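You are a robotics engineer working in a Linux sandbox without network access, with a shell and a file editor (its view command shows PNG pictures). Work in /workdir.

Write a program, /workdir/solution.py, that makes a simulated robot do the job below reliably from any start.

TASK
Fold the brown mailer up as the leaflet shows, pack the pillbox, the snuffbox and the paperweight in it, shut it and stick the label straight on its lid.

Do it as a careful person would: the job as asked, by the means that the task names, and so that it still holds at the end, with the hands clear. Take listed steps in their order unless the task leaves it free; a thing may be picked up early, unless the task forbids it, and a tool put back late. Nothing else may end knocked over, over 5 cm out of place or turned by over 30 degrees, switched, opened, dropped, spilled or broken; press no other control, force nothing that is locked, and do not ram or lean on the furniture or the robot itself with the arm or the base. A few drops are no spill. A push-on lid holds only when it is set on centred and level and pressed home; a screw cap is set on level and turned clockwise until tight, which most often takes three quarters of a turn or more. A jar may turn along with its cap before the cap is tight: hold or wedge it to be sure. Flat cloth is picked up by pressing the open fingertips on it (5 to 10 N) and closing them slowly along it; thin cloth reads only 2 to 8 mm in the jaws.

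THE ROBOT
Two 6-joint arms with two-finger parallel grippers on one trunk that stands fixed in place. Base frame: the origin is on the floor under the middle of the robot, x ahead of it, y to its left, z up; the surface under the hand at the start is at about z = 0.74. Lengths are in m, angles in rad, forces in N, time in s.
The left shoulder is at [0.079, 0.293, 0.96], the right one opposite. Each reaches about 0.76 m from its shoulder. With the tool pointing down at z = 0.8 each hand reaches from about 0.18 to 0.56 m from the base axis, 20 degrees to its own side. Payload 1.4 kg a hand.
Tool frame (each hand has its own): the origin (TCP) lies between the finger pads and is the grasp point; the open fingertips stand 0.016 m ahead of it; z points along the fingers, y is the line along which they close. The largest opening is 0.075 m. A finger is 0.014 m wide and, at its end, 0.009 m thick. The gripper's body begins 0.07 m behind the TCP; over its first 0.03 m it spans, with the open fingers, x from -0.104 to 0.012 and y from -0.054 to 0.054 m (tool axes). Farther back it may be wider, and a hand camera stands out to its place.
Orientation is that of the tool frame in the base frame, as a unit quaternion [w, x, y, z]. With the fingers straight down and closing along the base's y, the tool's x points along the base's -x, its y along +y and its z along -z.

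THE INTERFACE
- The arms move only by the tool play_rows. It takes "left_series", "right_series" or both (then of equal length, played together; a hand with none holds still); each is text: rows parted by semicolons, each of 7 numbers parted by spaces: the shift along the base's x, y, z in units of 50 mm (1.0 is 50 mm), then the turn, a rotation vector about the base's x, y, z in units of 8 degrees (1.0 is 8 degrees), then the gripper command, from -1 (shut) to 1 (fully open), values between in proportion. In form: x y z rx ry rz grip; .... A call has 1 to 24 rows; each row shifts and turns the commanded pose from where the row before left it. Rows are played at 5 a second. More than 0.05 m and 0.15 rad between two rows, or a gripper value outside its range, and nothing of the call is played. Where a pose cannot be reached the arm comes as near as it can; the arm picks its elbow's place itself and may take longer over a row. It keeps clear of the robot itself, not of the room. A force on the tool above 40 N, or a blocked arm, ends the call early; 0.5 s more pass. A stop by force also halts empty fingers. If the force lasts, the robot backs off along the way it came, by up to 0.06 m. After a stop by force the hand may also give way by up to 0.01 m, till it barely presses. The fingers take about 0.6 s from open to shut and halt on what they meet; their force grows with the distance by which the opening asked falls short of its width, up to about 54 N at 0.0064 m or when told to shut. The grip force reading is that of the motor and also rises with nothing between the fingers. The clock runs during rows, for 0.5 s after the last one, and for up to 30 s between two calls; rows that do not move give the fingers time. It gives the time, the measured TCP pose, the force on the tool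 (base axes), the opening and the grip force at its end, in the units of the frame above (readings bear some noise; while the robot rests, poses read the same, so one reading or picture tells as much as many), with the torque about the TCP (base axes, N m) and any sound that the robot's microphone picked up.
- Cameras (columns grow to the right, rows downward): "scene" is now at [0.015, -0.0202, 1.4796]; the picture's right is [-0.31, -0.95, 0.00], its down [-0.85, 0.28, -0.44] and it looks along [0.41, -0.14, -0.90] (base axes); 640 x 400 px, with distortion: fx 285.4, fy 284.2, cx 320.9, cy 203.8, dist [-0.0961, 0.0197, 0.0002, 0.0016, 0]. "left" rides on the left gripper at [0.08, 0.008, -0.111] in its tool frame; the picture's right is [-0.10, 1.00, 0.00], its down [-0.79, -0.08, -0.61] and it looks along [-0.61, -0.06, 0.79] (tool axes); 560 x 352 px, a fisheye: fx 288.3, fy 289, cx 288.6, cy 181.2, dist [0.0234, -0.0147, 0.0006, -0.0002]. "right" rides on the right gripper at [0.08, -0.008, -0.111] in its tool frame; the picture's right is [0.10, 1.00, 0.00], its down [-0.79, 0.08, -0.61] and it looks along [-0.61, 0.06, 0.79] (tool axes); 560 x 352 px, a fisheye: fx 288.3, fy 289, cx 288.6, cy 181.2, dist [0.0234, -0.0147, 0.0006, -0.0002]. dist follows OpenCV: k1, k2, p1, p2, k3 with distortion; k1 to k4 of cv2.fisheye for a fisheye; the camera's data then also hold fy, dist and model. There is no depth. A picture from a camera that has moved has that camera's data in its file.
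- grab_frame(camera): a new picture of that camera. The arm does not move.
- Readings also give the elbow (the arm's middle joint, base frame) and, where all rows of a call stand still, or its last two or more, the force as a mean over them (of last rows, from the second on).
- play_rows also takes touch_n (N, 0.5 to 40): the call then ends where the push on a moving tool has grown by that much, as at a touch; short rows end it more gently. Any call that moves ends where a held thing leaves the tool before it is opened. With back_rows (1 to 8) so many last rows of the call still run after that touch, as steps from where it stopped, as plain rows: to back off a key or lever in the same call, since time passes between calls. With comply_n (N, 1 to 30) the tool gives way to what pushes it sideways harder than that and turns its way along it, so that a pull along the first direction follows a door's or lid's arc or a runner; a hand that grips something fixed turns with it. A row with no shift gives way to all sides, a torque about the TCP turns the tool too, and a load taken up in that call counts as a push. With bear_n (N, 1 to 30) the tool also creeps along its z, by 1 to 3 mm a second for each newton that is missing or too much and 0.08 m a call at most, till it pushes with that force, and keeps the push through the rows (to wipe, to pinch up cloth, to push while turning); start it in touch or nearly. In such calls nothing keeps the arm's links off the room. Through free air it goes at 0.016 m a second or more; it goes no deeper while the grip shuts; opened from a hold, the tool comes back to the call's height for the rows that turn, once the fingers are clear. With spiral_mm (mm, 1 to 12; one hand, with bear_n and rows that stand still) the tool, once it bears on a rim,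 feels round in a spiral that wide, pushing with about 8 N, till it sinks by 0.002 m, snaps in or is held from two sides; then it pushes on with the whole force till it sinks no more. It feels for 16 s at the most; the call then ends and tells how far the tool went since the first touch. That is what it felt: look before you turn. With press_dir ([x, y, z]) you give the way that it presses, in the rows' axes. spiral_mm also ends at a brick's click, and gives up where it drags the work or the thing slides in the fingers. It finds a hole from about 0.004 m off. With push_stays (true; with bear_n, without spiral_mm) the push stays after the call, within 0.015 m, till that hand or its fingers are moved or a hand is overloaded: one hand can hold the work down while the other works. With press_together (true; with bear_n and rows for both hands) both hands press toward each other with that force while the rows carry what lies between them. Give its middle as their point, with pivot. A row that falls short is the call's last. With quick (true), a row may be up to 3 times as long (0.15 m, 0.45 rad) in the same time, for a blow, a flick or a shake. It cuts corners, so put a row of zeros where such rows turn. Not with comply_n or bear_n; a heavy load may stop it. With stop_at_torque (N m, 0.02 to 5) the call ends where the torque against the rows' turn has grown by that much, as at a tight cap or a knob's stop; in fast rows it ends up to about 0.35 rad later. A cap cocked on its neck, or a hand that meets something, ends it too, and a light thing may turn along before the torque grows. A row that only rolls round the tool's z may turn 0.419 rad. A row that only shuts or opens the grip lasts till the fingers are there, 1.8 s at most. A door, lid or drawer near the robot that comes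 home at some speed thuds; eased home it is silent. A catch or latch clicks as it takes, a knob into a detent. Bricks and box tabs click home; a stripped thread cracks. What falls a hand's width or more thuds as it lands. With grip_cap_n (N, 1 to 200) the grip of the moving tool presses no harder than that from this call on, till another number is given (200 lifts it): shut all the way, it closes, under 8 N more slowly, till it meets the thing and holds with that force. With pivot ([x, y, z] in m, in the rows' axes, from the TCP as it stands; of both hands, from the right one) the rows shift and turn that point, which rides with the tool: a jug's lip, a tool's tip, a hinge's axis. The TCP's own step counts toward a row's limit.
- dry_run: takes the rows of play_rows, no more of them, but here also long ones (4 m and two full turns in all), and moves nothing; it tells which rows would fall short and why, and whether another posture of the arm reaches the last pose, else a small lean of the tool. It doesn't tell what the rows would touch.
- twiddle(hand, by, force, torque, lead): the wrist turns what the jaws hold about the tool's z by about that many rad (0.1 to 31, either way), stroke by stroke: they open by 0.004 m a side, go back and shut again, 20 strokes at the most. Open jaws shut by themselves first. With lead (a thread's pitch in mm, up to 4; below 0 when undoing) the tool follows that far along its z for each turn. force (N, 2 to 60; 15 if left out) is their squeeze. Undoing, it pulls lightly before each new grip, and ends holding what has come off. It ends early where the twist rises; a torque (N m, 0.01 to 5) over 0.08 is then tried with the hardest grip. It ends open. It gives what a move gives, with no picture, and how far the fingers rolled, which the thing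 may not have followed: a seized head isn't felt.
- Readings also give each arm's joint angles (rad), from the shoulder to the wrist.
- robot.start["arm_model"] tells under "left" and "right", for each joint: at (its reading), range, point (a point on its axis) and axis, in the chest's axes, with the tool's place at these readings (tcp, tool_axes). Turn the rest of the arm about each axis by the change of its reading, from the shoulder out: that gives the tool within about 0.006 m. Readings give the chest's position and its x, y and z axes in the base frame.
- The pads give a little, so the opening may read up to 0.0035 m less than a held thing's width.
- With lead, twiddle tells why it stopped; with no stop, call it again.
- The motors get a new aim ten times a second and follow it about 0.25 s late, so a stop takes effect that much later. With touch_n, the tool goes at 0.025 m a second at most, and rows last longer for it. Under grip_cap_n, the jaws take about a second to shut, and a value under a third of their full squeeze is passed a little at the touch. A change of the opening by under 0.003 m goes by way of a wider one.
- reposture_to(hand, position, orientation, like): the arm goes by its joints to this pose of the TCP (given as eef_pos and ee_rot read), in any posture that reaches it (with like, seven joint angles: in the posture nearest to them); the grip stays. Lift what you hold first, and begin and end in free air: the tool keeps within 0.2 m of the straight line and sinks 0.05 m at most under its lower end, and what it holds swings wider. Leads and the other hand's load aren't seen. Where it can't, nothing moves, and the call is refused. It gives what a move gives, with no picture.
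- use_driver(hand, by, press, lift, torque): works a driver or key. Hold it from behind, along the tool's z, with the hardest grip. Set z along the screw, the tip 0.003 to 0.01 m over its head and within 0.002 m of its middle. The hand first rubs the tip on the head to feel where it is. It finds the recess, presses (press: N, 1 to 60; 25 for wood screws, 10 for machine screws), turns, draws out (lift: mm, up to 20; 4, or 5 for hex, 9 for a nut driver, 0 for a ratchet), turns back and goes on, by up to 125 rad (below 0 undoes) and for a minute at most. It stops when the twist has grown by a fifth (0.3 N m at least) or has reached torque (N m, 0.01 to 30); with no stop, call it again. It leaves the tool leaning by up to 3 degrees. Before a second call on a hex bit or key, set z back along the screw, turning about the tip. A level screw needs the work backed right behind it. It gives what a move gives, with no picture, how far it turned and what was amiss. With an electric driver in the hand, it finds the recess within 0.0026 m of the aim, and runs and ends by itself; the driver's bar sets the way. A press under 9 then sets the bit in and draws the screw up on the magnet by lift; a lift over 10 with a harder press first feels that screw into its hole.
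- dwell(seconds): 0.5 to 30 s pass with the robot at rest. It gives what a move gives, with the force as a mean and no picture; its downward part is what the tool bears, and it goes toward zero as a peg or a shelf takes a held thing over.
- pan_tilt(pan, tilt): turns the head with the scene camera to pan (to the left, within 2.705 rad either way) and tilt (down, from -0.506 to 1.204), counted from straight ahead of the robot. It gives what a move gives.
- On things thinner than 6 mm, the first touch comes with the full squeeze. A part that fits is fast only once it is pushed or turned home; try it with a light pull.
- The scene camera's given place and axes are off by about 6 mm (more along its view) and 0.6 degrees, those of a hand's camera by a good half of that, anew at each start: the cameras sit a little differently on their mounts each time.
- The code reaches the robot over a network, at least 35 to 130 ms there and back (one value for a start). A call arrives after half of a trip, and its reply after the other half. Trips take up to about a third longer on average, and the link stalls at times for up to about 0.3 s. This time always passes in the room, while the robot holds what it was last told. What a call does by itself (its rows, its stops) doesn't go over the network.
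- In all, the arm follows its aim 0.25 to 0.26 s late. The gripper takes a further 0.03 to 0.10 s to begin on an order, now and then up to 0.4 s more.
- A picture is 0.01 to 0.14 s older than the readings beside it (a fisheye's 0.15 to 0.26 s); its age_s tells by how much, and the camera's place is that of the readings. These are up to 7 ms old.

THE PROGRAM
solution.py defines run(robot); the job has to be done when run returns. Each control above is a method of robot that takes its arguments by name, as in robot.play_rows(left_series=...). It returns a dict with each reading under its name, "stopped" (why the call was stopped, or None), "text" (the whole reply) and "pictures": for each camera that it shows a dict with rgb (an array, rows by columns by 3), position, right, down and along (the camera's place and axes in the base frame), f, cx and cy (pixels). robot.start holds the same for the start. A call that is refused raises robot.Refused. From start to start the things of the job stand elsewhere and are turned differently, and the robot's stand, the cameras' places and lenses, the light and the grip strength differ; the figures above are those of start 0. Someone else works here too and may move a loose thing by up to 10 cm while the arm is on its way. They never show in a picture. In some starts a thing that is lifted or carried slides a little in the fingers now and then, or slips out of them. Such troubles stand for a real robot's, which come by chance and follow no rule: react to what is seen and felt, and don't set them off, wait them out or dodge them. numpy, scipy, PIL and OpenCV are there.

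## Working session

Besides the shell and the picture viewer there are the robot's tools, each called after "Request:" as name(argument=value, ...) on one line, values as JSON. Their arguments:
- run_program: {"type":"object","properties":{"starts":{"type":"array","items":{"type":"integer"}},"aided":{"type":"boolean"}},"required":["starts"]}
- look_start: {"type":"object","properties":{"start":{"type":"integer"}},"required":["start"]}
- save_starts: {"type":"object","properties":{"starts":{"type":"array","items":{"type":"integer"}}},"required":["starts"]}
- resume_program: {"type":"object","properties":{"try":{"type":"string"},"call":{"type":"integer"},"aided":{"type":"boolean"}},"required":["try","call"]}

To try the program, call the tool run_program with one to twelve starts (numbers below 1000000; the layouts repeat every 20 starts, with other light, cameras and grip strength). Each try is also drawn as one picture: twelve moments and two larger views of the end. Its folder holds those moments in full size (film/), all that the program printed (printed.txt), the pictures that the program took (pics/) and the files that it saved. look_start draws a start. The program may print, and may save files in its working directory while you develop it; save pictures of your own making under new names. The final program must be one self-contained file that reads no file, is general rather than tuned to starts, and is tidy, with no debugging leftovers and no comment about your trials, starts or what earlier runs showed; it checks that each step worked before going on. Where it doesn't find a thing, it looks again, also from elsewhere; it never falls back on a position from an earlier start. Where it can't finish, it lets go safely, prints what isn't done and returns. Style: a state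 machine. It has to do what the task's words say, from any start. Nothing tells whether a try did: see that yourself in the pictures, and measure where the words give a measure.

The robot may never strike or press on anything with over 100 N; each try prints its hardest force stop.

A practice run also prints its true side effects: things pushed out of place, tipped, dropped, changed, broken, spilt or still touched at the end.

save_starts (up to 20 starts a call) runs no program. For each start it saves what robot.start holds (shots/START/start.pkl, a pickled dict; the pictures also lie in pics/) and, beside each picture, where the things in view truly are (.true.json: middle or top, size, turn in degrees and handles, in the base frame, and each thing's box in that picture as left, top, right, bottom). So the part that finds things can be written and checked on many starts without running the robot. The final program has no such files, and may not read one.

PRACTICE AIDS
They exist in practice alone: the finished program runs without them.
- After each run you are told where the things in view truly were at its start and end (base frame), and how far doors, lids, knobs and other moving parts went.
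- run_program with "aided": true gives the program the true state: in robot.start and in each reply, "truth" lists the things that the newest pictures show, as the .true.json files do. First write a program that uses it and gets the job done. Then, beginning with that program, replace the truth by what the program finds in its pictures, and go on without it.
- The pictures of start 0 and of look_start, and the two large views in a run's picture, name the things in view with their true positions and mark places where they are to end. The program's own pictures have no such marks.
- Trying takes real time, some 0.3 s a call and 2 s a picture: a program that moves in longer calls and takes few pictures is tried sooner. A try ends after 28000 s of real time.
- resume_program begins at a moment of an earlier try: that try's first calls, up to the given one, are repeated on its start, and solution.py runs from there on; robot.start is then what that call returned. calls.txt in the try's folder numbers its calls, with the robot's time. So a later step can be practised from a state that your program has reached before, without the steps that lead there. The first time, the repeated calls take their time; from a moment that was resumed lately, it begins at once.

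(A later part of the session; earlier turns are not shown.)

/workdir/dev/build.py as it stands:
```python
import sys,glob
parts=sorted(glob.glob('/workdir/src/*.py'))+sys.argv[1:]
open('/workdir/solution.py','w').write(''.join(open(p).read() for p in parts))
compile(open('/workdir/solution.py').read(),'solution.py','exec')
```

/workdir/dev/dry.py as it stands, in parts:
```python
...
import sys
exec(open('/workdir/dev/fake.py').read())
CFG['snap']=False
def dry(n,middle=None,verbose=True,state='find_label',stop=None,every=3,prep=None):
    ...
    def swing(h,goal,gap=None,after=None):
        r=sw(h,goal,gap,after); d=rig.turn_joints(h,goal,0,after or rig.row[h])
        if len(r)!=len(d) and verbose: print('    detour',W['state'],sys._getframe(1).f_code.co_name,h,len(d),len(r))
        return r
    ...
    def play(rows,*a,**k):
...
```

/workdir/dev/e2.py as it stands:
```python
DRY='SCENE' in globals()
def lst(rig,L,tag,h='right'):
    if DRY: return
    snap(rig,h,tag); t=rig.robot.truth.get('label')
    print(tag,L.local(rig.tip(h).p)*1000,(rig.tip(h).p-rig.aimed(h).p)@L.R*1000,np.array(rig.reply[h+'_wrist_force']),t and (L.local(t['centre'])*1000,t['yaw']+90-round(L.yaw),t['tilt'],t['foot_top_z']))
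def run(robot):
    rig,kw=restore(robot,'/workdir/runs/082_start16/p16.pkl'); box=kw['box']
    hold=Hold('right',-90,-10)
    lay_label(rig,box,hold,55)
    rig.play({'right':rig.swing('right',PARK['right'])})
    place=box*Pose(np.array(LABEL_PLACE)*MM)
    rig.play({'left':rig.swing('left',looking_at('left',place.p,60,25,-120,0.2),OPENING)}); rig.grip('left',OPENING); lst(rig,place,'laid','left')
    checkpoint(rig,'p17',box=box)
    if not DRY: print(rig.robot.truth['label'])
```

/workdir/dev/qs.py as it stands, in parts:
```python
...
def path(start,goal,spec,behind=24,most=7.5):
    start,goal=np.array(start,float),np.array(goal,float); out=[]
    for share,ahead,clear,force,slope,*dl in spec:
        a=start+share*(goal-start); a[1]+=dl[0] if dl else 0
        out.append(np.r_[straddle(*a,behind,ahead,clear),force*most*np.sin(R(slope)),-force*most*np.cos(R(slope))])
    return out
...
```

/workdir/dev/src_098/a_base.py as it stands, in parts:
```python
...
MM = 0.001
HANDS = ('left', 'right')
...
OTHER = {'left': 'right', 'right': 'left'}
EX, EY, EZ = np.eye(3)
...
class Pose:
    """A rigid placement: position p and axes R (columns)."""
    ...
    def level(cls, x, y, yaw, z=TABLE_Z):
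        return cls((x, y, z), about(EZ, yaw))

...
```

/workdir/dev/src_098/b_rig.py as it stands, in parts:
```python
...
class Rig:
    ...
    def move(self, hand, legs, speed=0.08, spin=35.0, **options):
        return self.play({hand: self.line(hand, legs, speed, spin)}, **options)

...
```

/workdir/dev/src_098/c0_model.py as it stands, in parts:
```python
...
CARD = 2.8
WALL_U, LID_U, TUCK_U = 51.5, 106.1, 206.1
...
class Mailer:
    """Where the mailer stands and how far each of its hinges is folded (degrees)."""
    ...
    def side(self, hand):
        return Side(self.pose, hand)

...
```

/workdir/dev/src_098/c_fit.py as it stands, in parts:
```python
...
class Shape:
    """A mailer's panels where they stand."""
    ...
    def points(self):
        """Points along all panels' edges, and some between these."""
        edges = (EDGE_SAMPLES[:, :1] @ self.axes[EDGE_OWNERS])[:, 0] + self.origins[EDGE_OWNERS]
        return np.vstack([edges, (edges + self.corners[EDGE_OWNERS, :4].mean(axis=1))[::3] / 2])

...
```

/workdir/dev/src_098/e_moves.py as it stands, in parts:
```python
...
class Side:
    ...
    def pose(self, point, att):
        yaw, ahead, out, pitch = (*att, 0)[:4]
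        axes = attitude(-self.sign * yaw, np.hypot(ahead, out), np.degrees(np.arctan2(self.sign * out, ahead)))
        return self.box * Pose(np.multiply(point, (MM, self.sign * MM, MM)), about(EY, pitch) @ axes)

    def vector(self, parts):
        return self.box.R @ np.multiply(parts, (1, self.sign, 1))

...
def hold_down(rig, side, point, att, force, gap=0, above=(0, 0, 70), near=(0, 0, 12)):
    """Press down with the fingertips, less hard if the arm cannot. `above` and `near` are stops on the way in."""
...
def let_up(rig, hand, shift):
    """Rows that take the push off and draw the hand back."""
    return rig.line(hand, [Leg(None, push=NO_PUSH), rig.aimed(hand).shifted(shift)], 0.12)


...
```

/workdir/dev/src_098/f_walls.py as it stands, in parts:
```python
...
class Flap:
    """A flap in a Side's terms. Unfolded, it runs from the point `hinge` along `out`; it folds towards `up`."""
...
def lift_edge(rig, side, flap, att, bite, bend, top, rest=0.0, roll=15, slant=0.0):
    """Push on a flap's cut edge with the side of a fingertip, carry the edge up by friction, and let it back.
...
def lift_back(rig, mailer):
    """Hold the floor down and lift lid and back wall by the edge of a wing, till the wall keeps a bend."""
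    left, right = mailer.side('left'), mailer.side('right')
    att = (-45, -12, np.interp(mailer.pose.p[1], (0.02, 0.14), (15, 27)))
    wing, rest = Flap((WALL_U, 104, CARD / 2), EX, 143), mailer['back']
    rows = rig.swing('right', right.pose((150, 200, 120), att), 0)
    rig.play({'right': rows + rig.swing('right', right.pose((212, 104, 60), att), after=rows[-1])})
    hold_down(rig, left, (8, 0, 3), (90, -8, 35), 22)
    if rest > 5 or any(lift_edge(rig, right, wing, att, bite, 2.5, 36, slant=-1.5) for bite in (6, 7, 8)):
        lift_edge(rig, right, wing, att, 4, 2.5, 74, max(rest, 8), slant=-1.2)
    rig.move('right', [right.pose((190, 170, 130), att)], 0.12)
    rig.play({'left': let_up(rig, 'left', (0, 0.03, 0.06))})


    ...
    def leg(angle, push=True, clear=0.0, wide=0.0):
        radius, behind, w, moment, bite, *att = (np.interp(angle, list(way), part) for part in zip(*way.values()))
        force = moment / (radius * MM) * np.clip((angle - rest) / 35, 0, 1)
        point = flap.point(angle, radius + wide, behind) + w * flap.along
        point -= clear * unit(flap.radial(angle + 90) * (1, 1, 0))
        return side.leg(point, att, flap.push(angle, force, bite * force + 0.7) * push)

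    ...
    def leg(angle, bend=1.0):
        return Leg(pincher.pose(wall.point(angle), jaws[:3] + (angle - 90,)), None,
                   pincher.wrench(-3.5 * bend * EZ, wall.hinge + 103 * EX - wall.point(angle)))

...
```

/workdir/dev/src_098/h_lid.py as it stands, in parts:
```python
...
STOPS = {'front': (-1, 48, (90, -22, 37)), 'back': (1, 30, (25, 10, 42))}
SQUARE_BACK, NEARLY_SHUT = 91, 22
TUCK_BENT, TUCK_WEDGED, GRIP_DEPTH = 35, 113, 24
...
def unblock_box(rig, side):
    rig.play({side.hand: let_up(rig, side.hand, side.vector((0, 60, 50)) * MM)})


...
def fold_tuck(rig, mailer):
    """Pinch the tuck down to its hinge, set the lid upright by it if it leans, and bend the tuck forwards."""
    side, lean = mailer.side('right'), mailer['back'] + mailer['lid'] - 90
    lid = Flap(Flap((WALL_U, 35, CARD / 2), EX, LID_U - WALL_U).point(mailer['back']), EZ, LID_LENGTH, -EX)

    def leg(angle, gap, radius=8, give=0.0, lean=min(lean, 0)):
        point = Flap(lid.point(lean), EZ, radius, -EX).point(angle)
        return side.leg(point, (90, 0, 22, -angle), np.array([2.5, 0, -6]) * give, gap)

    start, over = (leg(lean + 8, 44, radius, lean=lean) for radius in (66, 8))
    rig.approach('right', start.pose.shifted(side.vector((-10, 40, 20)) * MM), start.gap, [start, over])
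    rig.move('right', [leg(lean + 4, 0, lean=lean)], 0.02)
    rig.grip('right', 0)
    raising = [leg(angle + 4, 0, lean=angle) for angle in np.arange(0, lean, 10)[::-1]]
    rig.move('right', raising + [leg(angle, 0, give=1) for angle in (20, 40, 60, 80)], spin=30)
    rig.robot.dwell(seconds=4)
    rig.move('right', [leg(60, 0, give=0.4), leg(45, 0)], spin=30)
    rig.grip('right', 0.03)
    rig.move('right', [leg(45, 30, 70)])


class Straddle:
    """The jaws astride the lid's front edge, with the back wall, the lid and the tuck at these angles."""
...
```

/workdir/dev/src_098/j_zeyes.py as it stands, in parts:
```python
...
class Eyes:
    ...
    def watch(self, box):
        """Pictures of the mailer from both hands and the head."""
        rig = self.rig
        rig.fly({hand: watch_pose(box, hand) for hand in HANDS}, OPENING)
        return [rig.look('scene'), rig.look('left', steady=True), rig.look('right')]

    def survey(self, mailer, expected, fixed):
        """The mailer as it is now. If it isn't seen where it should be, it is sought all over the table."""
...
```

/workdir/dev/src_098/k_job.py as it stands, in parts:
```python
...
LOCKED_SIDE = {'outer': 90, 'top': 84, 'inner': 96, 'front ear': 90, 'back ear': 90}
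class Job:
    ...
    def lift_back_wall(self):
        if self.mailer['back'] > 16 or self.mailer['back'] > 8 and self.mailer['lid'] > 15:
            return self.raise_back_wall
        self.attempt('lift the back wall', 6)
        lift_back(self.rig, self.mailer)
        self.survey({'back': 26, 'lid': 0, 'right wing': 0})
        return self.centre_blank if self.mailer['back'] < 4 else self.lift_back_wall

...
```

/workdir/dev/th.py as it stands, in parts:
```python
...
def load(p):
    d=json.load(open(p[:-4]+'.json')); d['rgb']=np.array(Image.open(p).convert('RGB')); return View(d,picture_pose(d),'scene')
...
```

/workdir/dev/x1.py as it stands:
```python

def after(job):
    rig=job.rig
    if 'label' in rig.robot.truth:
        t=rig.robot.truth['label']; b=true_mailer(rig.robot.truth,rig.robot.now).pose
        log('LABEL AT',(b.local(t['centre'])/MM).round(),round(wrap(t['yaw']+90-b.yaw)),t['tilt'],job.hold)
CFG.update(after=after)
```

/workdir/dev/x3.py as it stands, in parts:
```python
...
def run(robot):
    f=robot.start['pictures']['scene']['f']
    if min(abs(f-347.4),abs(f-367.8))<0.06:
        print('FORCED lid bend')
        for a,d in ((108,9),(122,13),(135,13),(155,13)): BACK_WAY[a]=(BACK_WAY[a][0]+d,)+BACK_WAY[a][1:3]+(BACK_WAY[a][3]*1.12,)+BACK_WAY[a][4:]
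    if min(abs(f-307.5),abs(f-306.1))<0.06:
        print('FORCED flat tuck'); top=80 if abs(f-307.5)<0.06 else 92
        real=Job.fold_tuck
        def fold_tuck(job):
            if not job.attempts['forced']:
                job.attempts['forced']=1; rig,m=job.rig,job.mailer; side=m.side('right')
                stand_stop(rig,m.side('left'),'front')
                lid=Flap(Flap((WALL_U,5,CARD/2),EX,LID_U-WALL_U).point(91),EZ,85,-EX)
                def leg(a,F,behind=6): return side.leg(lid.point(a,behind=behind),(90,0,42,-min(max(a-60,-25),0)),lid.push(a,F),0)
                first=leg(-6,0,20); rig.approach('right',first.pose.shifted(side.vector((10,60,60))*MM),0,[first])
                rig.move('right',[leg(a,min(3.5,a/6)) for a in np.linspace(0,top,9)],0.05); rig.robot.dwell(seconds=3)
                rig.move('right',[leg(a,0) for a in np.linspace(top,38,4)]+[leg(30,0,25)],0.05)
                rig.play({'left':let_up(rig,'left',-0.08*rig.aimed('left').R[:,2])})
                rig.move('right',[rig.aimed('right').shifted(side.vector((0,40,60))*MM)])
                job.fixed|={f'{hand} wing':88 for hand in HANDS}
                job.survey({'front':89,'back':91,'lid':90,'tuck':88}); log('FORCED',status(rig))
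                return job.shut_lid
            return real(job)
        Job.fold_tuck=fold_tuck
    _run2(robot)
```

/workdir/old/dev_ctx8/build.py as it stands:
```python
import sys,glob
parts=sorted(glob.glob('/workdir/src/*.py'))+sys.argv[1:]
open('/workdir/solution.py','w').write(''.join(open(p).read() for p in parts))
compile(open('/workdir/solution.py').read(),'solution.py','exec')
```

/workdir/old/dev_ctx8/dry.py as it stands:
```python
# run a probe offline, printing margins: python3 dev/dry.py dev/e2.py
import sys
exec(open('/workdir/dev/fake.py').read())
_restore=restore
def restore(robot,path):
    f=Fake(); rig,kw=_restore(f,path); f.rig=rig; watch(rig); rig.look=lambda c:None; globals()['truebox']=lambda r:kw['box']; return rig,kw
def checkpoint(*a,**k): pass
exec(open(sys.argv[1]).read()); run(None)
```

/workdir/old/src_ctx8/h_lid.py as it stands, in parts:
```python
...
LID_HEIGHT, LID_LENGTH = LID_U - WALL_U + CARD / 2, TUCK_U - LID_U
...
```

View /workdir/runs/101_start181/film.png

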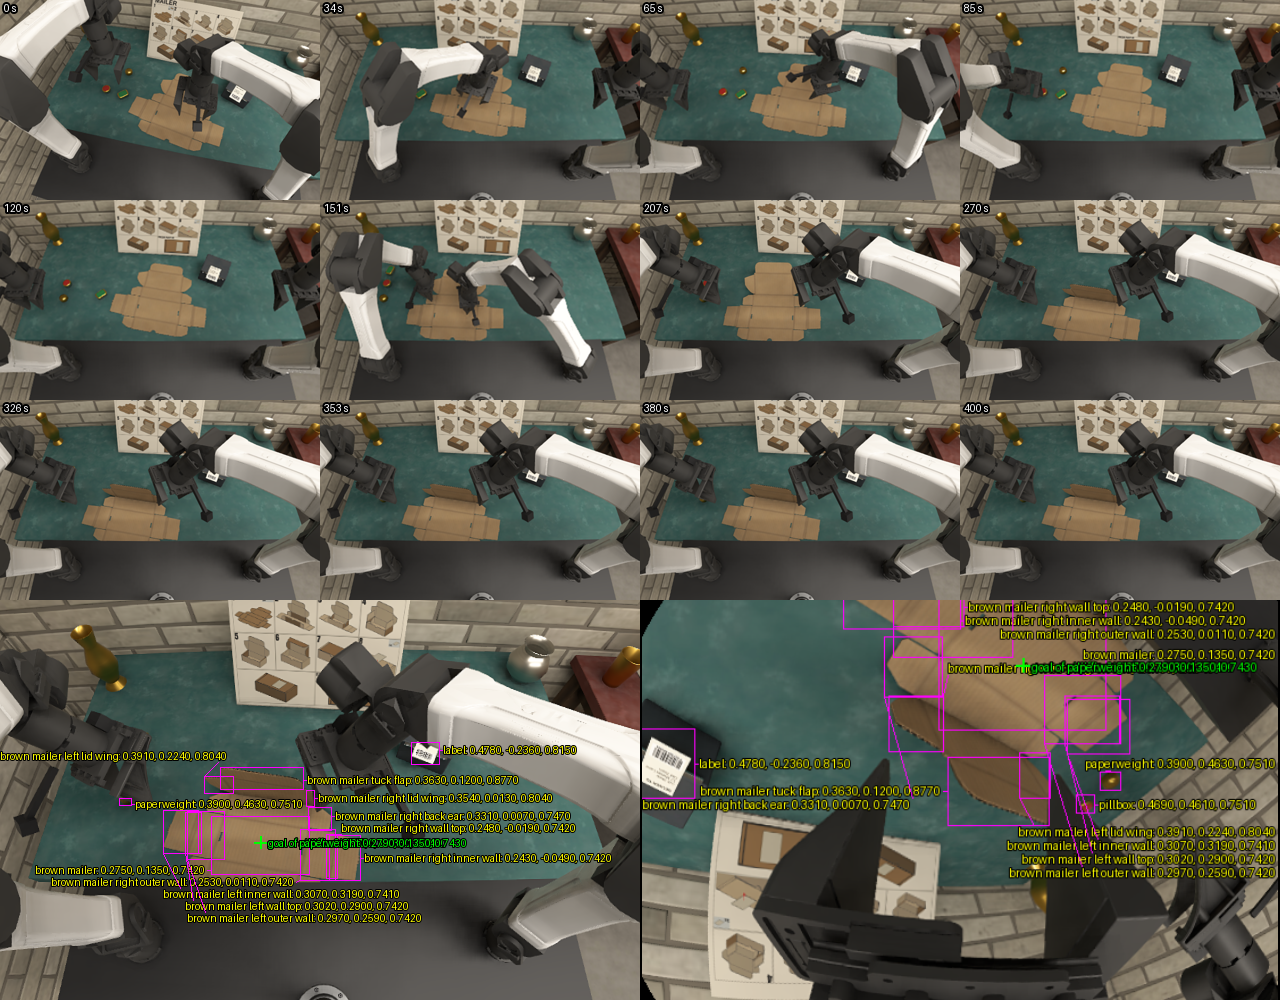

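```bash
cd /workdir
python3 - <<'E'
import sys; sys.path.insert(0,'/workdir/dev'); from sub import sub
sub('src/f_walls.py',
('''    left, right = mailer.side('left'), mailer.side('right')
    att = (-45, -12, np.interp(mailer.pose.p[1], (0.02, 0.14), (15, 27)))
    wing, rest = Flap((WALL_U, 104, CARD / 2), EX, 143), mailer['back']
    rows = rig.swing('right', right.pose((150, 200, 120), att), 0)
    rig.play({'right': rows + rig.swing('right', right.pose((212, 104, 60), att), after=rows[-1])})
    hold_down(rig, left, (8, 0, 3), (90, -8, 35), 22)
    if rest > 5 or any(lift_edge(rig, right, wing, att, bite, 2.5, 36, slant=-1.5) for bite in (6, 7, 8)):
        lift_edge(rig, right, wing, att, 4, 2.5, 74, max(rest, 8), slant=-1.2)
    rig.move('right', [right.pose((190, 170, 130), att)], 0.12)
    rig.play({'left': let_up(rig, 'left', (0, 0.03, 0.06))})
''','''    hand = 'left' if mailer.pose.p[1] > 0.06 else 'right'
    lifter, holder, att = mailer.side(hand), mailer.side(OTHER[hand]), (-45, -12, 15)
    wing, rest = Flap((WALL_U, 104, CARD / 2), EX, 143), mailer['back']
    rows = rig.swing(hand, lifter.pose((150, 200, 120), att), 0)
    rig.play({hand: rows + rig.swing(hand, lifter.pose((212, 104, 60), att), after=rows[-1])})
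    hold_down(rig, holder, (8, 0, 3), (90, -8, 35), 22)
    if rest > 5 or any(lift_edge(rig, lifter, wing, att, bite, 2.5, 36, slant=-1.5) for bite in (6, 7)):
        lift_edge(rig, lifter, wing, att, 4, 2.5, 74, max(rest, 8), slant=-1.2)
    rig.move(hand, [lifter.pose((190, 170, 130), att)], 0.12)
    rig.play({holder.hand: let_up(rig, holder.hand, holder.vector((0, 30, 60)) * MM)})
'''))
sub('src/k_job.py',("self.survey({'back': 26, 'lid': 0, 'right wing': 0})","self.survey({'back': 26, 'lid': 0, 'left wing': 0, 'right wing': 0})"))
sub('src/h_lid.py',
('''    start, over = (leg(lean + 8, 44, radius, lean=lean) for radius in (66, 8))
''','''    if lean > FAR_LEAN:
        hold_down(rig, mailer.side('left'), (-25, 97, LID_HEIGHT + 3), (0, -20, 32), 12, above=(0, 35, 50))
    start, over = (leg(lean + 8, 44, radius, lean=lean) for radius in (66, 8))
'''),
('''    rig.move('right', [leg(45, 30, 70)])
''','''    rig.move('right', [leg(45, 30, 70)])
    if lean > FAR_LEAN:
        unblock_box(rig, mailer.side('left'))
'''),
('SQUARE_BACK, NEARLY_SHUT = 91, 22','SQUARE_BACK, FAR_LEAN, NEARLY_SHUT = 91, 15, 22'))
E
cat src/j_zeyes.py | sed -n 1,75p; cat dev/dry.py | head -60; for s in 190 196 197 185 1007; do python3 -c "
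import json,glob
f=sorted(glob.glob('runs/101_start$s/pics/*scene*.json'))[0]; print($s,json.load(open(f))['f'])"; done
```

```text
# ------------------------------------------------------------------ looking

def watch_pose(box, hand):
    """A pose from which a hand's camera has the whole mailer in view."""
    level = Pose.level(max(box.p[0], 0.345), box.p[1], np.clip(box.yaw, -8, 8))
    return Side(level, hand).pose((-70, 160, 220), (25, -8, 22))


THING_AREA, LABEL_AREA = ((0.44, 0.2), (0.29, 0.42)), ((0.38, -0.38), (0.22, 0.24))


class Eyes:
    """Finds the things of the job in the cameras' pictures."""

    def __init__(self, rig):
        self.rig, self.views = rig, []

    def find_blank(self, attempt):
        """The flat blank's pose by the scene camera, which is set right by it."""
        rig = self.rig
        rig.robot.pan_tilt(pan=(0, -0.25, 0.25, 0)[attempt % 4 - 1], tilt=1.12)
        view = rig.look('scene')
        blank = search_blank(view, Pose.level(0.32, 0, 0), 0.27, np.arange(-48, 49, 4))
        for reaches in ((12, 8, 5, 3), (4, 3, 3)):
            camera, _ = camera_from_blank(view, blank, view.pose, reaches, (0.02, 0.03))
            if camera is None:
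                return None
            seen = view.pose * camera.inverse() * blank
            blank = Pose.level(*view.on_level(view.project(seen.p)[None], TABLE_Z)[0, :2], seen.yaw)
        camera, _ = camera_from_blank(view, blank, view.pose, (4, 3, 3), (0.006, 0.01))
        if camera is None:
            return None
        rig.scene_error = rig.scene_error * view.pose.inverse() * camera
        return blank

    def watch(self, box):
        """Pictures of the mailer from both hands and the head."""
        rig = self.rig
        rig.fly({hand: watch_pose(box, hand) for hand in HANDS}, OPENING)
        return [rig.look('scene'), rig.look('left', steady=True), rig.look('right')]

    def survey(self, mailer, expected, fixed):
        """The mailer as it is now. If it isn't seen where it should be, it is sought all over the table."""
        for attempt in range(3):
            self.views = self.watch(mailer.pose)
            seen, support = fit_mailer(self.views, mailer, expected, fixed)
            if support < 0.8 * WELL_SEEN:
                park(self.rig)
                guess = mailer.folded(expected) if attempt else mailer
                mailer = mailer.placed(search_mailer(self.rig.look('scene'), guess, 0.22, np.arange(-90, 91, 6)).pose)
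            elif attempt or np.linalg.norm(seen.pose.p - mailer.pose.p) < 0.07:
                if is_shut(seen, NEARLY_SHUT):
                    return seen.folded({'lid': 180 - seen['back'] - lid_gape(self.views[1:], seen.pose)})
                return seen
            else:
                mailer, self.rig.card = seen, Shape(seen).points()
        raise Failure('lost sight of the mailer')

    def glance(self, mailer, expected, fixed):
        """The mailer's pose by the head and the left hand while the right hand is at work on it, or None.

        It may have slid to or from the robot; `expected` gives, for a pose, the likely angles of the hinges in work.
        """
        self.rig.fly({'left': watch_pose(mailer.pose, 'left')}, OPENING)
        views, fits = [self.rig.look('scene'), self.rig.look('left', steady=True)], []
        for slid in (0, -12, 12, -24, 24):
            pose = mailer.pose * Pose(slid * MM * EX)
            angles = expected(pose)
            fits.append(Fit(views, Mailer(pose, mailer.angles | angles | fixed)))
            fits[-1].refine((8, 5, 3, 3), [0.3 if name in fixed else 8 if name in angles else 2 for name in NAMES])
        fit = max(fits, key=Fit.total)
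        return fit.mailer.pose if fit.total() > WELL_SEEN else None

# whole job offline on a layout: python3 dev/dry.py N [middle] ; prints tight margins
import sys
exec(open('/workdir/dev/fake.py').read())
CFG['snap']=False
def dry(n,middle=None,verbose=True,state='find_label',stop=None,every=3,prep=None):
    T=things(n); f=Fake(); f.start=start(n); job=Job(f); rig=f.rig=job.rig; JOB[0]=job; rig.look=lambda *a,**k:None
    m=T['brown mailer']; W=dict(m=Mailer(Pose.level(*m['centre'][:2],m['yaw']+90)),spots={k:Pose.level(*T[k]['centre'][:2],T[k]['yaw']) for k in THINGS},
        label=Pose.level(*T['label']['centre'][:2],T['label']['yaw']+90,LABEL_Z),held=None)
    job.mailer=W['m']; job.label=W['label']; G=globals(); saved={k:G[k] for k in('slide_box','drag_blank','drag_box','carry','pick')}
    for k in('slide_box','drag_blank','drag_box'):
        def w(rig,box,goal,*a,k=k): saved[k](rig,box,goal,*a); W['m']=Mailer(goal,W['m'].angles)
        G[k]=w
    def pick_(rig,spot,grasp):
        W['held']=min(W['spots'],key=lambda k:np.linalg.norm(W['spots'][k].p-spot)); W['g']=grasp; G['holds']=lambda *a:True
        if verbose: print('  pick',W['held'],spot*1000,grasp)
        return saved['pick'](rig,spot,grasp)
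    def carry_(rig,grasp,way):
        r=saved['carry'](rig,grasp,way); p=(way[-1]*Pose((0,0,-0.006))).p; s=W['spots'][W['held']]
        W['spots'][W['held']]=Pose.level(*p[:2],s.yaw+np.degrees(np.arctan2(-way[-1].R[0,1],way[-1].R[1,1]))-W['g'].yaw); return r
    G['pick'],G['carry']=pick_,carry_
    class E(Eyes):
        def survey(s,mailer,expected,fixed): W['m']=W['m'].folded(expected); s.watch(mailer.pose); return W['m']
        def label_on_lid(s,box): return Pose()
        def glance(s,m,*a): s.rig.fly({'left':watch_pose(m.pose,'left')},OPENING); return m.pose
    class V: pass
    G['find_thing']=lambda v,n,*a:(W['spots'][n],1); G['find_label']=lambda *a:(W['label'],1); G['fit_label']=lambda v,l:(l,1)
    sw=rig.swing
    def swing(h,goal,gap=None,after=None):
        r=sw(h,goal,gap,after); d=rig.turn_joints(h,goal,0,after or rig.row[h])
        if len(r)!=len(d) and verbose: print('    detour',W['state'],sys._getframe(1).f_code.co_name,h,len(d),len(r))
        return r
    rig.swing=swing
    job.eyes=E(rig); orig=rig.play; out=[]; seen=set(); low={h:[] for h in HANDS}; feeder=W['label']*Pose((0.0453,0,-0.0375))
    def play(rows,*a,**k):
        N=max(len(r) for r in rows.values()); R={h:(rows[h]+[rows[h][-1]]*N)[:N] if h in rows else [rig.row[h]]*N for h in HANDS}; M={}
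        fr=sys._getframe(1)
        while fr.f_code.co_name in('move','grip','stroke','play','approach'): fr=fr.f_back
        name=fr.f_code.co_name; tag='%s/%s:%d'%(W['state'],name,fr.f_lineno-fr.f_code.co_firstlineno)
        def note(k,v,w=''):
            if k not in M or v<M[k][0]: M[k]=(v,w)
        sc=Scene(W['m'].pose,W['m'].angles)
        for i in sorted(set(list(range(0,N,every))+[N-1])):
            C={}
            for h in HANDS:
                r=R[h][i]; tip,P,A=rig.arms[h].chain(r.joints); d=np.c_[np.cross(A,tip.p-P),A]@r.push/JOINT_STIFFNESS; C[h]=r.joints+d/max(1,np.abs(d).max()/MOST_LEAD)
            for h in rows:
                r=R[h][i]; lim=rig.arms[h].limits; mm=np.minimum(C[h]-lim[:,0],lim[:,1]-C[h]); note(h[0]+'.lim',np.degrees(mm.min())*2+12*(mm.argmin()==5),'j%d'%(mm.argmin()+1)); note(h[0]+'.block',*blockm(h,C[h],r.gap))
                pose=rig.arms[h].true_pose(r.joints); pcs=hand_pieces(pose,r.gap); P=np.vstack([T_.apply(p.pts) for _,T_,p in pcs]); L=links(h,r.joints)
                low[h].append((tag,P[P[:,2]<0.83],W['m'].pose))
                note(h[0]+'.table',min(T_.apply(p.v)[:,2].min() for n_,T_,p in pcs if n_ not in('tip','finger'))*1000-740)
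                if name!='take_label': note(h[0]+'.feeder',min((np.abs(feeder.local(P))-(.06,.059,.0375)).max(axis=1).min(),((np.abs(feeder.local(L[:,:3]))-(.06,.059,.0375)).max(axis=1)-L[:,3]).min())*1000)
                for k_,s in W['spots'].items():
                    if name not in('pick','carry') or k_!=W['held']:
                        if W['state'] not in('turn_box','place_box') and not inside(s.p,W['m'].pose): note(h[0]+'.'+k_,np.maximum(np.linalg.norm((P-s.p)[:,:2],axis=1)-.022,P[:,2]-.763).min()*1000)
                if name in SWINGS or (name,fr.f_lineno-fr.f_code.co_firstlineno) in SWINGS: note(h[0]+'.card',*clear(h,pose,r.gap,sc,(),r.joints)[0]['card'])
            l,r=R['left'][i],R['right'][i]
            if np.linalg.norm(rig.arms['left'].read_pose(l.joints).p-rig.arms['right'].read_pose(r.joints).p)<0.33:
                for nm,a_,b_ in (('cmd',C['left'],C['right']),('real',l.joints,r.joints)):
                    c=clear('left',ARMS['left'].read_pose(a_),l.gap,EMPTY,(),a_,('right',ARMS['right'].read_pose(b_),r.gap,b_))[0]['other']; note(nm,c[0]+15,c[1])
        t={k:v for k,v in M.items() if v[0]<(7 if 'card' in k else 12) and not (k[1:]=='.card' and (name in('block_box','unblock_box') or v[0]>=0 and (W['state']=='fold_sides' or name=='carry')))}
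190 306.1
196 362.0
197 295.9
185 336.8
1007 308.3
```

```bash
cd /workdir && sed -i "s/hand = 'left' if mailer.pose.p\[1\] > 0.06 else 'right'/hand = 'left' if mailer.pose.p[1] > 0.02 else 'right'/" src/f_walls.py && sed -n 60,80p dev/dry.py; cat > /tmp/d2.py <<'E'
import sys
src=open('/workdir/dev/dry.py').read().split("if __name__")[0]
exec(src)
for n in map(int,sys.argv[1:]):
    print('layout',n); dry(n,verbose=False,stop='raise_back_wall')
E
grep -n "__main__\|^dry\|^for" dev/dry.py
```

```text
        t={k:v for k,v in M.items() if v[0]<(7 if 'card' in k else 12) and not (k[1:]=='.card' and (name in('block_box','unblock_box') or v[0]>=0 and (W['state']=='fold_sides' or name=='carry')))}
        if tag in seen: t={}
        seen.add(tag) if t and name not in('pick','carry','look_closely') else 0
        if t: out.append((tag,t)); verbose and print('%-38s'%tag,fmt(t))
        return orig(rows,*a,**k)
    rig.play=play; W['state']='park'; park(rig)
    if prep: prep(job,W)
    try:
        while state and state!=stop:
            W['state']=state; nxt=getattr(job,state)(); state=nxt and nxt.__name__
            if middle is not None: job.middle=middle
    except Failure as e: print('FAILURE',state,e)
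    G.update(saved); print('layout',n,'middle %.3f'%job.middle,job.hold,job.to_do)
    return out,low,job
SWINGS={'watch','widen_slot','park','hold_down','find_things','look_closely','look_at_label','find_label','leave_floor','block_box','unblock_box','carry','pack','stick_label'}
if __name__=='__main__' and len(sys.argv)>1 and sys.argv[0].endswith('dry.py'):
    out,low,job=dry(int(sys.argv[1]),float(sys.argv[2]) if len(sys.argv)>2 else None)
    pickle.dump(low,open('/tmp/low%s.pkl'%sys.argv[1],'wb'))
75:if __name__=='__main__' and len(sys.argv)>1 and sys.argv[0].endswith('dry.py'):
```

```bash
cd /workdir && (timeout 280 python3 /tmp/d2.py 2>&1 >/dev/null; cat > /tmp/d2.py <<'E'
import sys
src=open('/workdir/dev/dry.py').read().split("if __name__")[0]
exec(src)
for n in map(int,sys.argv[1:]):
    out,_,_=dry(n,verbose=False,stop='raise_back_wall')
    for tag,t in out:
        if 'lift' in tag: print('   ',tag,fmt(t))
E
timeout 280 python3 /tmp/d2.py 1 9 12 & timeout 280 python3 /tmp/d2.py 14 6 7 0; wait) 2>&1 | cut -c1-200
```

```text
layout 1 middle 0.139 None ['fold the mailer', 'pack the things', 'shut the mailer', 'stick the label']
layout 9 middle 0.132 None ['fold the mailer', 'pack the things', 'shut the mailer', 'stick the label']
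layout 12 middle 0.122 None ['fold the mailer', 'pack the things', 'shut the mailer', 'stick the label']
layout 14 middle 0.120 None ['fold the mailer', 'pack the things', 'shut the mailer', 'stick the label']
layout 6 middle 0.050 None ['fold the mailer', 'pack the things', 'shut the mailer', 'stick the label']
layout 7 middle 0.024 None ['fold the mailer', 'pack the things', 'shut the mailer', 'stick the label']
layout 0 middle 0.000 None ['fold the mailer', 'pack the things', 'shut the mailer', 'stick the label']
```

```bash
cd /workdir && cat > /tmp/d3.py <<'E'
import sys
src=open('/workdir/dev/dry.py').read().split("if __name__")[0]
exec(src)
for lid,y in ((20,0),(37,0.0),(50,0.04)):
    def prep(job,W):
        A={'front':88,'back':91,'lid':lid,'tuck':-5,'left wing':87,'right wing':87}|{f'{h} {n}':a for h in HANDS for n,a in LOCKED_SIDE.items()}
        W['m']=job.mailer=Mailer(Pose.level(0.395,y,0),A); job.rig.feeder=W['label']*Pose((0.0453,0,-0.0375)); job.rig.card=Shape(job.mailer).points(); job.eyes.watch(job.mailer.pose)
    print('lid',lid); dry(0,state='fold_tuck',stop='shut_lid',prep=prep,every=1)
E
timeout 500 python3 /tmp/d3.py 2>&1 | cut -c1-200
```

```text
lid 20
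fold_tuck/hold_down:7                  l.card -1(tip/left top)
layout 0 middle 0.000 None ['fold the mailer', 'pack the things', 'shut the mailer', 'stick the label']
lid 37
fold_tuck/hold_down:7                  l.card -1(tip/left top)
layout 0 middle 0.000 None ['fold the mailer', 'pack the things', 'shut the mailer', 'stick the label']
lid 50
fold_tuck/hold_down:7                  l.card -1(tip/left top)
    detour fold_tuck approach right 17 19
layout 0 middle 0.000 None ['fold the mailer', 'pack the things', 'shut the mailer', 'stick the label']
```

```bash
cd /workdir && python3 - <<'E'
import sys; sys.path.insert(0,'/workdir/dev'); from sub import sub
sub('dev/x3.py',
("    if min(abs(f-347.4),abs(f-367.8))<0.06:","    if False:"),
("    if min(abs(f-307.5),abs(f-306.1))<0.06:\n        print('FORCED flat tuck'); top=80 if abs(f-307.5)<0.06 else 92",
 "    TOPS={306.1:92,362.0:80,295.9:65}\n    if round(f,1) in TOPS:\n        print('FORCED flat tuck'); top=TOPS[round(f,1)]"))
E
python3 dev/build.py dev/harness.py dev/x1.py dev/x3.py && rm -rf dev/src_102 && cp -r src dev/src_102
```

```text
(no output)
```

Request:
run_program(starts=[181,189,172,149,169,141,129,214,206,190,196,197], aided=true)

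```text
start 181: the program ran to its end; ended at 873 s after 473 calls; force stops 1, the hardest at 40 N; side effects: none; picture: runs/102_start181/film.png
truly, at the start (base frame, m): brown mailer middle [0.332, 0.015, 0.741], turned -101.0 degrees; pillbox middle [0.419, 0.37, 0.751], turned -180.0 degrees; brown mailer inside top [0.336, 0.014, 0.743], turned -101.0 degrees; snuffbox middle [0.407, 0.28, 0.751], turned 41.0 degrees; paperweight middle [0.547, 0.294, 0.751], turned 164.0 degrees; label middle [0.478, -0.236, 0.815], turned -115.0 degrees; brown mailer right front ear middle [0.234, -0.086, 0.741], turned to -0.0 degrees (shut 90.0, open 0.0); brown mailer front wall middle [0.254, 0.03, 0.741], turned to 0.0 degrees (shut 90.0, open 0.0); brown mailer right outer wall middle [0.308, -0.109, 0.741], turned to -0.0 degrees (shut 90.0, open 0.0); brown mailer right wall top middle [0.303, -0.139, 0.741], turned to -0.0 degrees (shut 90.0, open 0.0); brown mailer right inner wall middle [0.297, -0.169, 0.741], turned to 0.0 degrees (shut 90.0, open 0.0); brown mailer right back ear middle [0.386, -0.115, 0.741], turned to 0.0 degrees (shut 90.0, open 0.0); brown mailer back wall middle [0.41, 0.0, 0.741], turned to -0.0 degrees (shut 90.0, open 0.0); brown mailer left front ear middle [0.277, 0.145, 0.741], turned to -0.0 degrees (shut 90.0, open 0.0); brown mailer left outer wall middle [0.355, 0.139, 0.741], turned to -0.0 degrees (shut 90.0, open 0.0); brown mailer left inner wall middle [0.366, 0.199, 0.741], turned to -0.0 degrees (shut 90.0, open 0.0)
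truly, at the end (base frame, m): brown mailer middle [0.408, 0.137, 0.741], turned -90.0 degrees; pillbox middle [0.469, 0.461, 0.751], turned -180.0 degrees; brown mailer inside top [0.412, 0.137, 0.743], turned -90.0 degrees; snuffbox middle [0.544, 0.461, 0.751], turned 74.0 degrees; paperweight middle [0.39, 0.462, 0.751], turned 164.0 degrees; label middle [0.478, -0.236, 0.815], turned -115.0 degrees; brown mailer right inner wall middle [0.407, 0.018, 0.81], turned to 75.3 degrees (shut 90.0, open 0.0); brown mailer right wall top middle [0.407, 0.003, 0.787], turned to 4.3 degrees (shut 90.0, open 0.0); brown mailer right lid wing middle [0.483, 0.03, 0.844], turned to 4.9 degrees (shut 90.0, open 0.0); brown mailer left lid wing middle [0.486, 0.244, 0.844], turned to 0.9 degrees (shut 90.0, open 0.0); brown mailer right front ear middle [0.377, 0.041, 0.769], turned to 87.2 degrees (shut 90.0, open 0.0); brown mailer left inner wall middle [0.409, 0.321, 0.765], turned to 0.5 degrees (shut 90.0, open 0.0); brown mailer left front ear middle [0.378, 0.232, 0.769], turned to 91.4 degrees (shut 90.0, open 0.0); brown mailer right outer wall middle [0.407, 0.022, 0.763], turned to 51.4 degrees (shut 90.0, open 0.0); brown mailer left wall top middle [0.409, 0.292, 0.757], turned to 0.2 degrees (shut 90.0, open 0.0); brown mailer right back ear middle [0.444, 0.041, 0.772], turned to 87.8 degrees (shut 90.0, open 0.0)
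truly, parts that move: brown mailer right front ear turns from 90 (shut) to 0 (open) degrees: -0 at the start, -25.5 to 150.1 on the way, 87.2 at the end; brown mailer front wall turns from 90 (shut) to 0 (open) degrees: 0 at the start, 0 to 147.4 on the way, 87.6 at the end; brown mailer right outer wall turns from 90 (shut) to 0 (open) degrees: -0 at the start, -0 to 91.6 on the way, 51.4 at the end; brown mailer right wall top turns from 90 (shut) to 0 (open) degrees: -0 at the start, -14.8 to 65.2 on the way, 4.3 at the end; brown mailer right inner wall turns from 90 (shut) to 0 (open) degrees: 0 at the start, 0 to 127 on the way, 75.3 at the end; brown mailer right back ear turns from 90 (shut) to 0 (open) degrees: 0 at the start, -15 to 150.9 on the way, 87.8 at the end; brown mailer back wall turns from 90 (shut) to 0 (open) degrees: -0 at the start, -0 to 143.1 on the way, 75.8 at the end; brown mailer left front ear turns from 90 (shut) to 0 (open) degrees: -0 at the start, -25.5 to 157.5 on the way, 91.4 at the end
FAILURE fold_sides could not roll in the right wall
end t=872 cpu=80 F=88 B=76 tuck=-1 LFe=91 LBe=85 Lo=14 RFe=87 RBe=88 Rw=5 Ro=51 Rt=4 Ri=75 | (407.9 137.1 -0.4)

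start 189: the program ran to its end; ended at 1011 s after 514 calls; force stops 1, the hardest at 40 N; side effects: none; picture: runs/102_start189/film.png
truly, at the start (base frame, m): brown mailer middle [0.344, 0.06, 0.741], turned -75.0 degrees; pillbox middle [0.632, 0.274, 0.751], turned 78.0 degrees; brown mailer inside top [0.348, 0.061, 0.743], turned -75.0 degrees; snuffbox middle [0.359, 0.376, 0.751], turned 16.0 degrees; paperweight middle [0.433, 0.281, 0.751], turned -127.0 degrees; label middle [0.403, -0.24, 0.815], turned -123.0 degrees; brown mailer right front ear middle [0.299, -0.073, 0.741], turned to -0.0 degrees (shut 90.0, open 0.0); brown mailer front wall middle [0.268, 0.04, 0.741], turned to 0.0 degrees (shut 90.0, open 0.0); brown mailer right outer wall middle [0.376, -0.062, 0.741], turned to -0.0 degrees (shut 90.0, open 0.0); brown mailer right wall top middle [0.384, -0.092, 0.741], turned to -0.0 degrees (shut 90.0, open 0.0); brown mailer right inner wall middle [0.392, -0.121, 0.741], turned to 0.0 degrees (shut 90.0, open 0.0); brown mailer right back ear middle [0.449, -0.034, 0.741], turned to 0.0 degrees (shut 90.0, open 0.0); brown mailer left inner wall middle [0.296, 0.241, 0.741], turned to -0.0 degrees (shut 90.0, open 0.0); brown mailer left front ear middle [0.239, 0.154, 0.741], turned to -0.0 degrees (shut 90.0, open 0.0); brown mailer back wall middle [0.421, 0.08, 0.741], turned to -0.0 degrees (shut 90.0, open 0.0); brown mailer left wall top middle [0.304, 0.212, 0.741], turned to -0.0 degrees (shut 90.0, open 0.0)
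truly, at the end (base frame, m): label middle [0.423, -0.026, 0.8], turned -60.0 degrees; label feeder middle [0.442, -0.264, 0.777], turned -123.0 degrees; brown mailer left wall top middle [0.363, 0.077, 0.797], turned to 81.7 degrees (shut 90.0, open 0.0); brown mailer left outer wall middle [0.361, 0.08, 0.769], turned to 89.5 degrees (shut 90.0, open 0.0); brown mailer left lid wing middle [0.366, 0.07, 0.778], turned to 88.8 degrees (shut 90.0, open 0.0); brown mailer left inner wall middle [0.364, 0.074, 0.771], turned to 97.5 degrees (shut 90.0, open 0.0); brown mailer right wall top middle [0.459, -0.087, 0.797], turned to 83.2 degrees (shut 90.0, open 0.0); brown mailer right lid wing middle [0.454, -0.08, 0.778], turned to 88.7 degrees (shut 90.0, open 0.0); brown mailer right outer wall middle [0.461, -0.089, 0.769], turned to 89.5 degrees (shut 90.0, open 0.0); brown mailer right inner wall middle [0.457, -0.083, 0.771], turned to 96.0 degrees (shut 90.0, open 0.0)
truly, parts that move: brown mailer right front ear turns from 90 (shut) to 0 (open) degrees: -0 at the start, -24.8 to 148.6 on the way, 89.4 at the end; brown mailer front wall turns from 90 (shut) to 0 (open) degrees: 0 at the start, 0 to 147.1 on the way, 89 at the end; brown mailer right outer wall turns from 90 (shut) to 0 (open) degrees: -0 at the start, -0 to 90.6 on the way, 89.5 at the end; brown mailer right wall top turns from 90 (shut) to 0 (open) degrees: -0 at the start, -0.5 to 99.1 on the way, 83.2 at the end; brown mailer right inner wall turns from 90 (shut) to 0 (open) degrees: 0 at the start, 0 to 109.6 on the way, 96 at the end; brown mailer right back ear turns from 90 (shut) to 0 (open) degrees: 0 at the start, -36.5 to 150.1 on the way, 89.4 at the end; brown mailer left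 inner wall turns from 90 (shut) to 0 (open) degrees: -0 at the start, -0 to 110.9 on the way, 97.5 at the end; brown mailer left front ear turns from 90 (shut) to 0 (open) degrees: -0 at the start, -24.8 to 155.6 on the way, 89.4 at the end
end t=1011 cpu=80 F=89 B=91 lid=87 tuck=93 Lw=89 Rw=89 | (410.8 -4.7 30.5)

start 172: the program ran to its end; ended at 1105 s after 545 calls; force stops 0; side effects: none; picture: runs/102_start172/film.png
truly, at the start (base frame, m): brown mailer middle [0.285, 0.063, 0.741], turned -117.0 degrees; pillbox middle [0.279, 0.43, 0.751], turned 85.0 degrees; brown mailer inside top [0.289, 0.061, 0.743], turned -117.0 degrees; snuffbox middle [0.295, 0.307, 0.751], turned -13.0 degrees; paperweight middle [0.383, 0.391, 0.751], turned -144.0 degrees; label middle [0.251, -0.25, 0.815], turned -125.0 degrees; label feeder middle [0.288, -0.276, 0.777], turned -125.0 degrees; brown mailer left inner wall middle [0.37, 0.23, 0.741], turned to -0.0 degrees (shut 90.0, open 0.0); brown mailer left front ear middle [0.27, 0.203, 0.741], turned to -0.0 degrees (shut 90.0, open 0.0); brown mailer left wall top middle [0.357, 0.203, 0.741], turned to -0.0 degrees (shut 90.0, open 0.0); brown mailer right lid wing middle [0.376, -0.103, 0.741], turned to 0.0 degrees (shut 90.0, open 0.0); brown mailer left outer wall middle [0.343, 0.175, 0.741], turned to -0.0 degrees (shut 90.0, open 0.0); brown mailer right inner wall middle [0.2, -0.103, 0.741], turned to 0.0 degrees (shut 90.0, open 0.0); brown mailer right back ear middle [0.301, -0.076, 0.741], turned to 0.0 degrees (shut 90.0, open 0.0); brown mailer right wall top middle [0.214, -0.076, 0.741], turned to -0.0 degrees (shut 90.0, open 0.0); brown mailer right outer wall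 middle [0.228, -0.049, 0.741], turned to -0.0 degrees (shut 90.0, open 0.0)
truly, at the end (base frame, m): brown mailer middle [0.402, -0.024, 0.741], turned -71.0 degrees; pillbox middle [0.433, -0.08, 0.754], turned 162.0 degrees; snuffbox middle [0.387, -0.026, 0.754], turned -72.0 degrees; label middle [0.423, -0.049, 0.822], turned -72.0 degrees; brown mailer left lid wing middle [0.371, 0.058, 0.806], turned to 88.0 degrees (shut 90.0, open 0.0); brown mailer left wall top middle [0.372, 0.066, 0.797], turned to 84.0 degrees (shut 90.0, open 0.0); brown mailer right lid wing middle [0.427, -0.108, 0.806], turned to 88.0 degrees (shut 90.0, open 0.0); brown mailer tuck flap middle [0.35, -0.042, 0.835], turned to 63.5 degrees (shut 90.0, open 0.0); brown mailer right wall top middle [0.433, -0.114, 0.797], turned to 83.7 degrees (shut 90.0, open 0.0); label feeder middle [0.288, -0.276, 0.777], turned -125.0 degrees; brown mailer left outer wall middle [0.371, 0.07, 0.769], turned to 89.5 degrees (shut 90.0, open 0.0); brown mailer right outer wall middle [0.434, -0.117, 0.769], turned to 89.5 degrees (shut 90.0, open 0.0); brown mailer lid middle [0.409, -0.021, 0.822], turned to 57.3 degrees (shut 90.0, open 0.0); brown mailer front wall middle [0.354, -0.04, 0.769], turned to 91.4 degrees (shut 90.0, open 0.0); leaflet middle [0.665, 0.005, 0.873], turned -92.0 degrees
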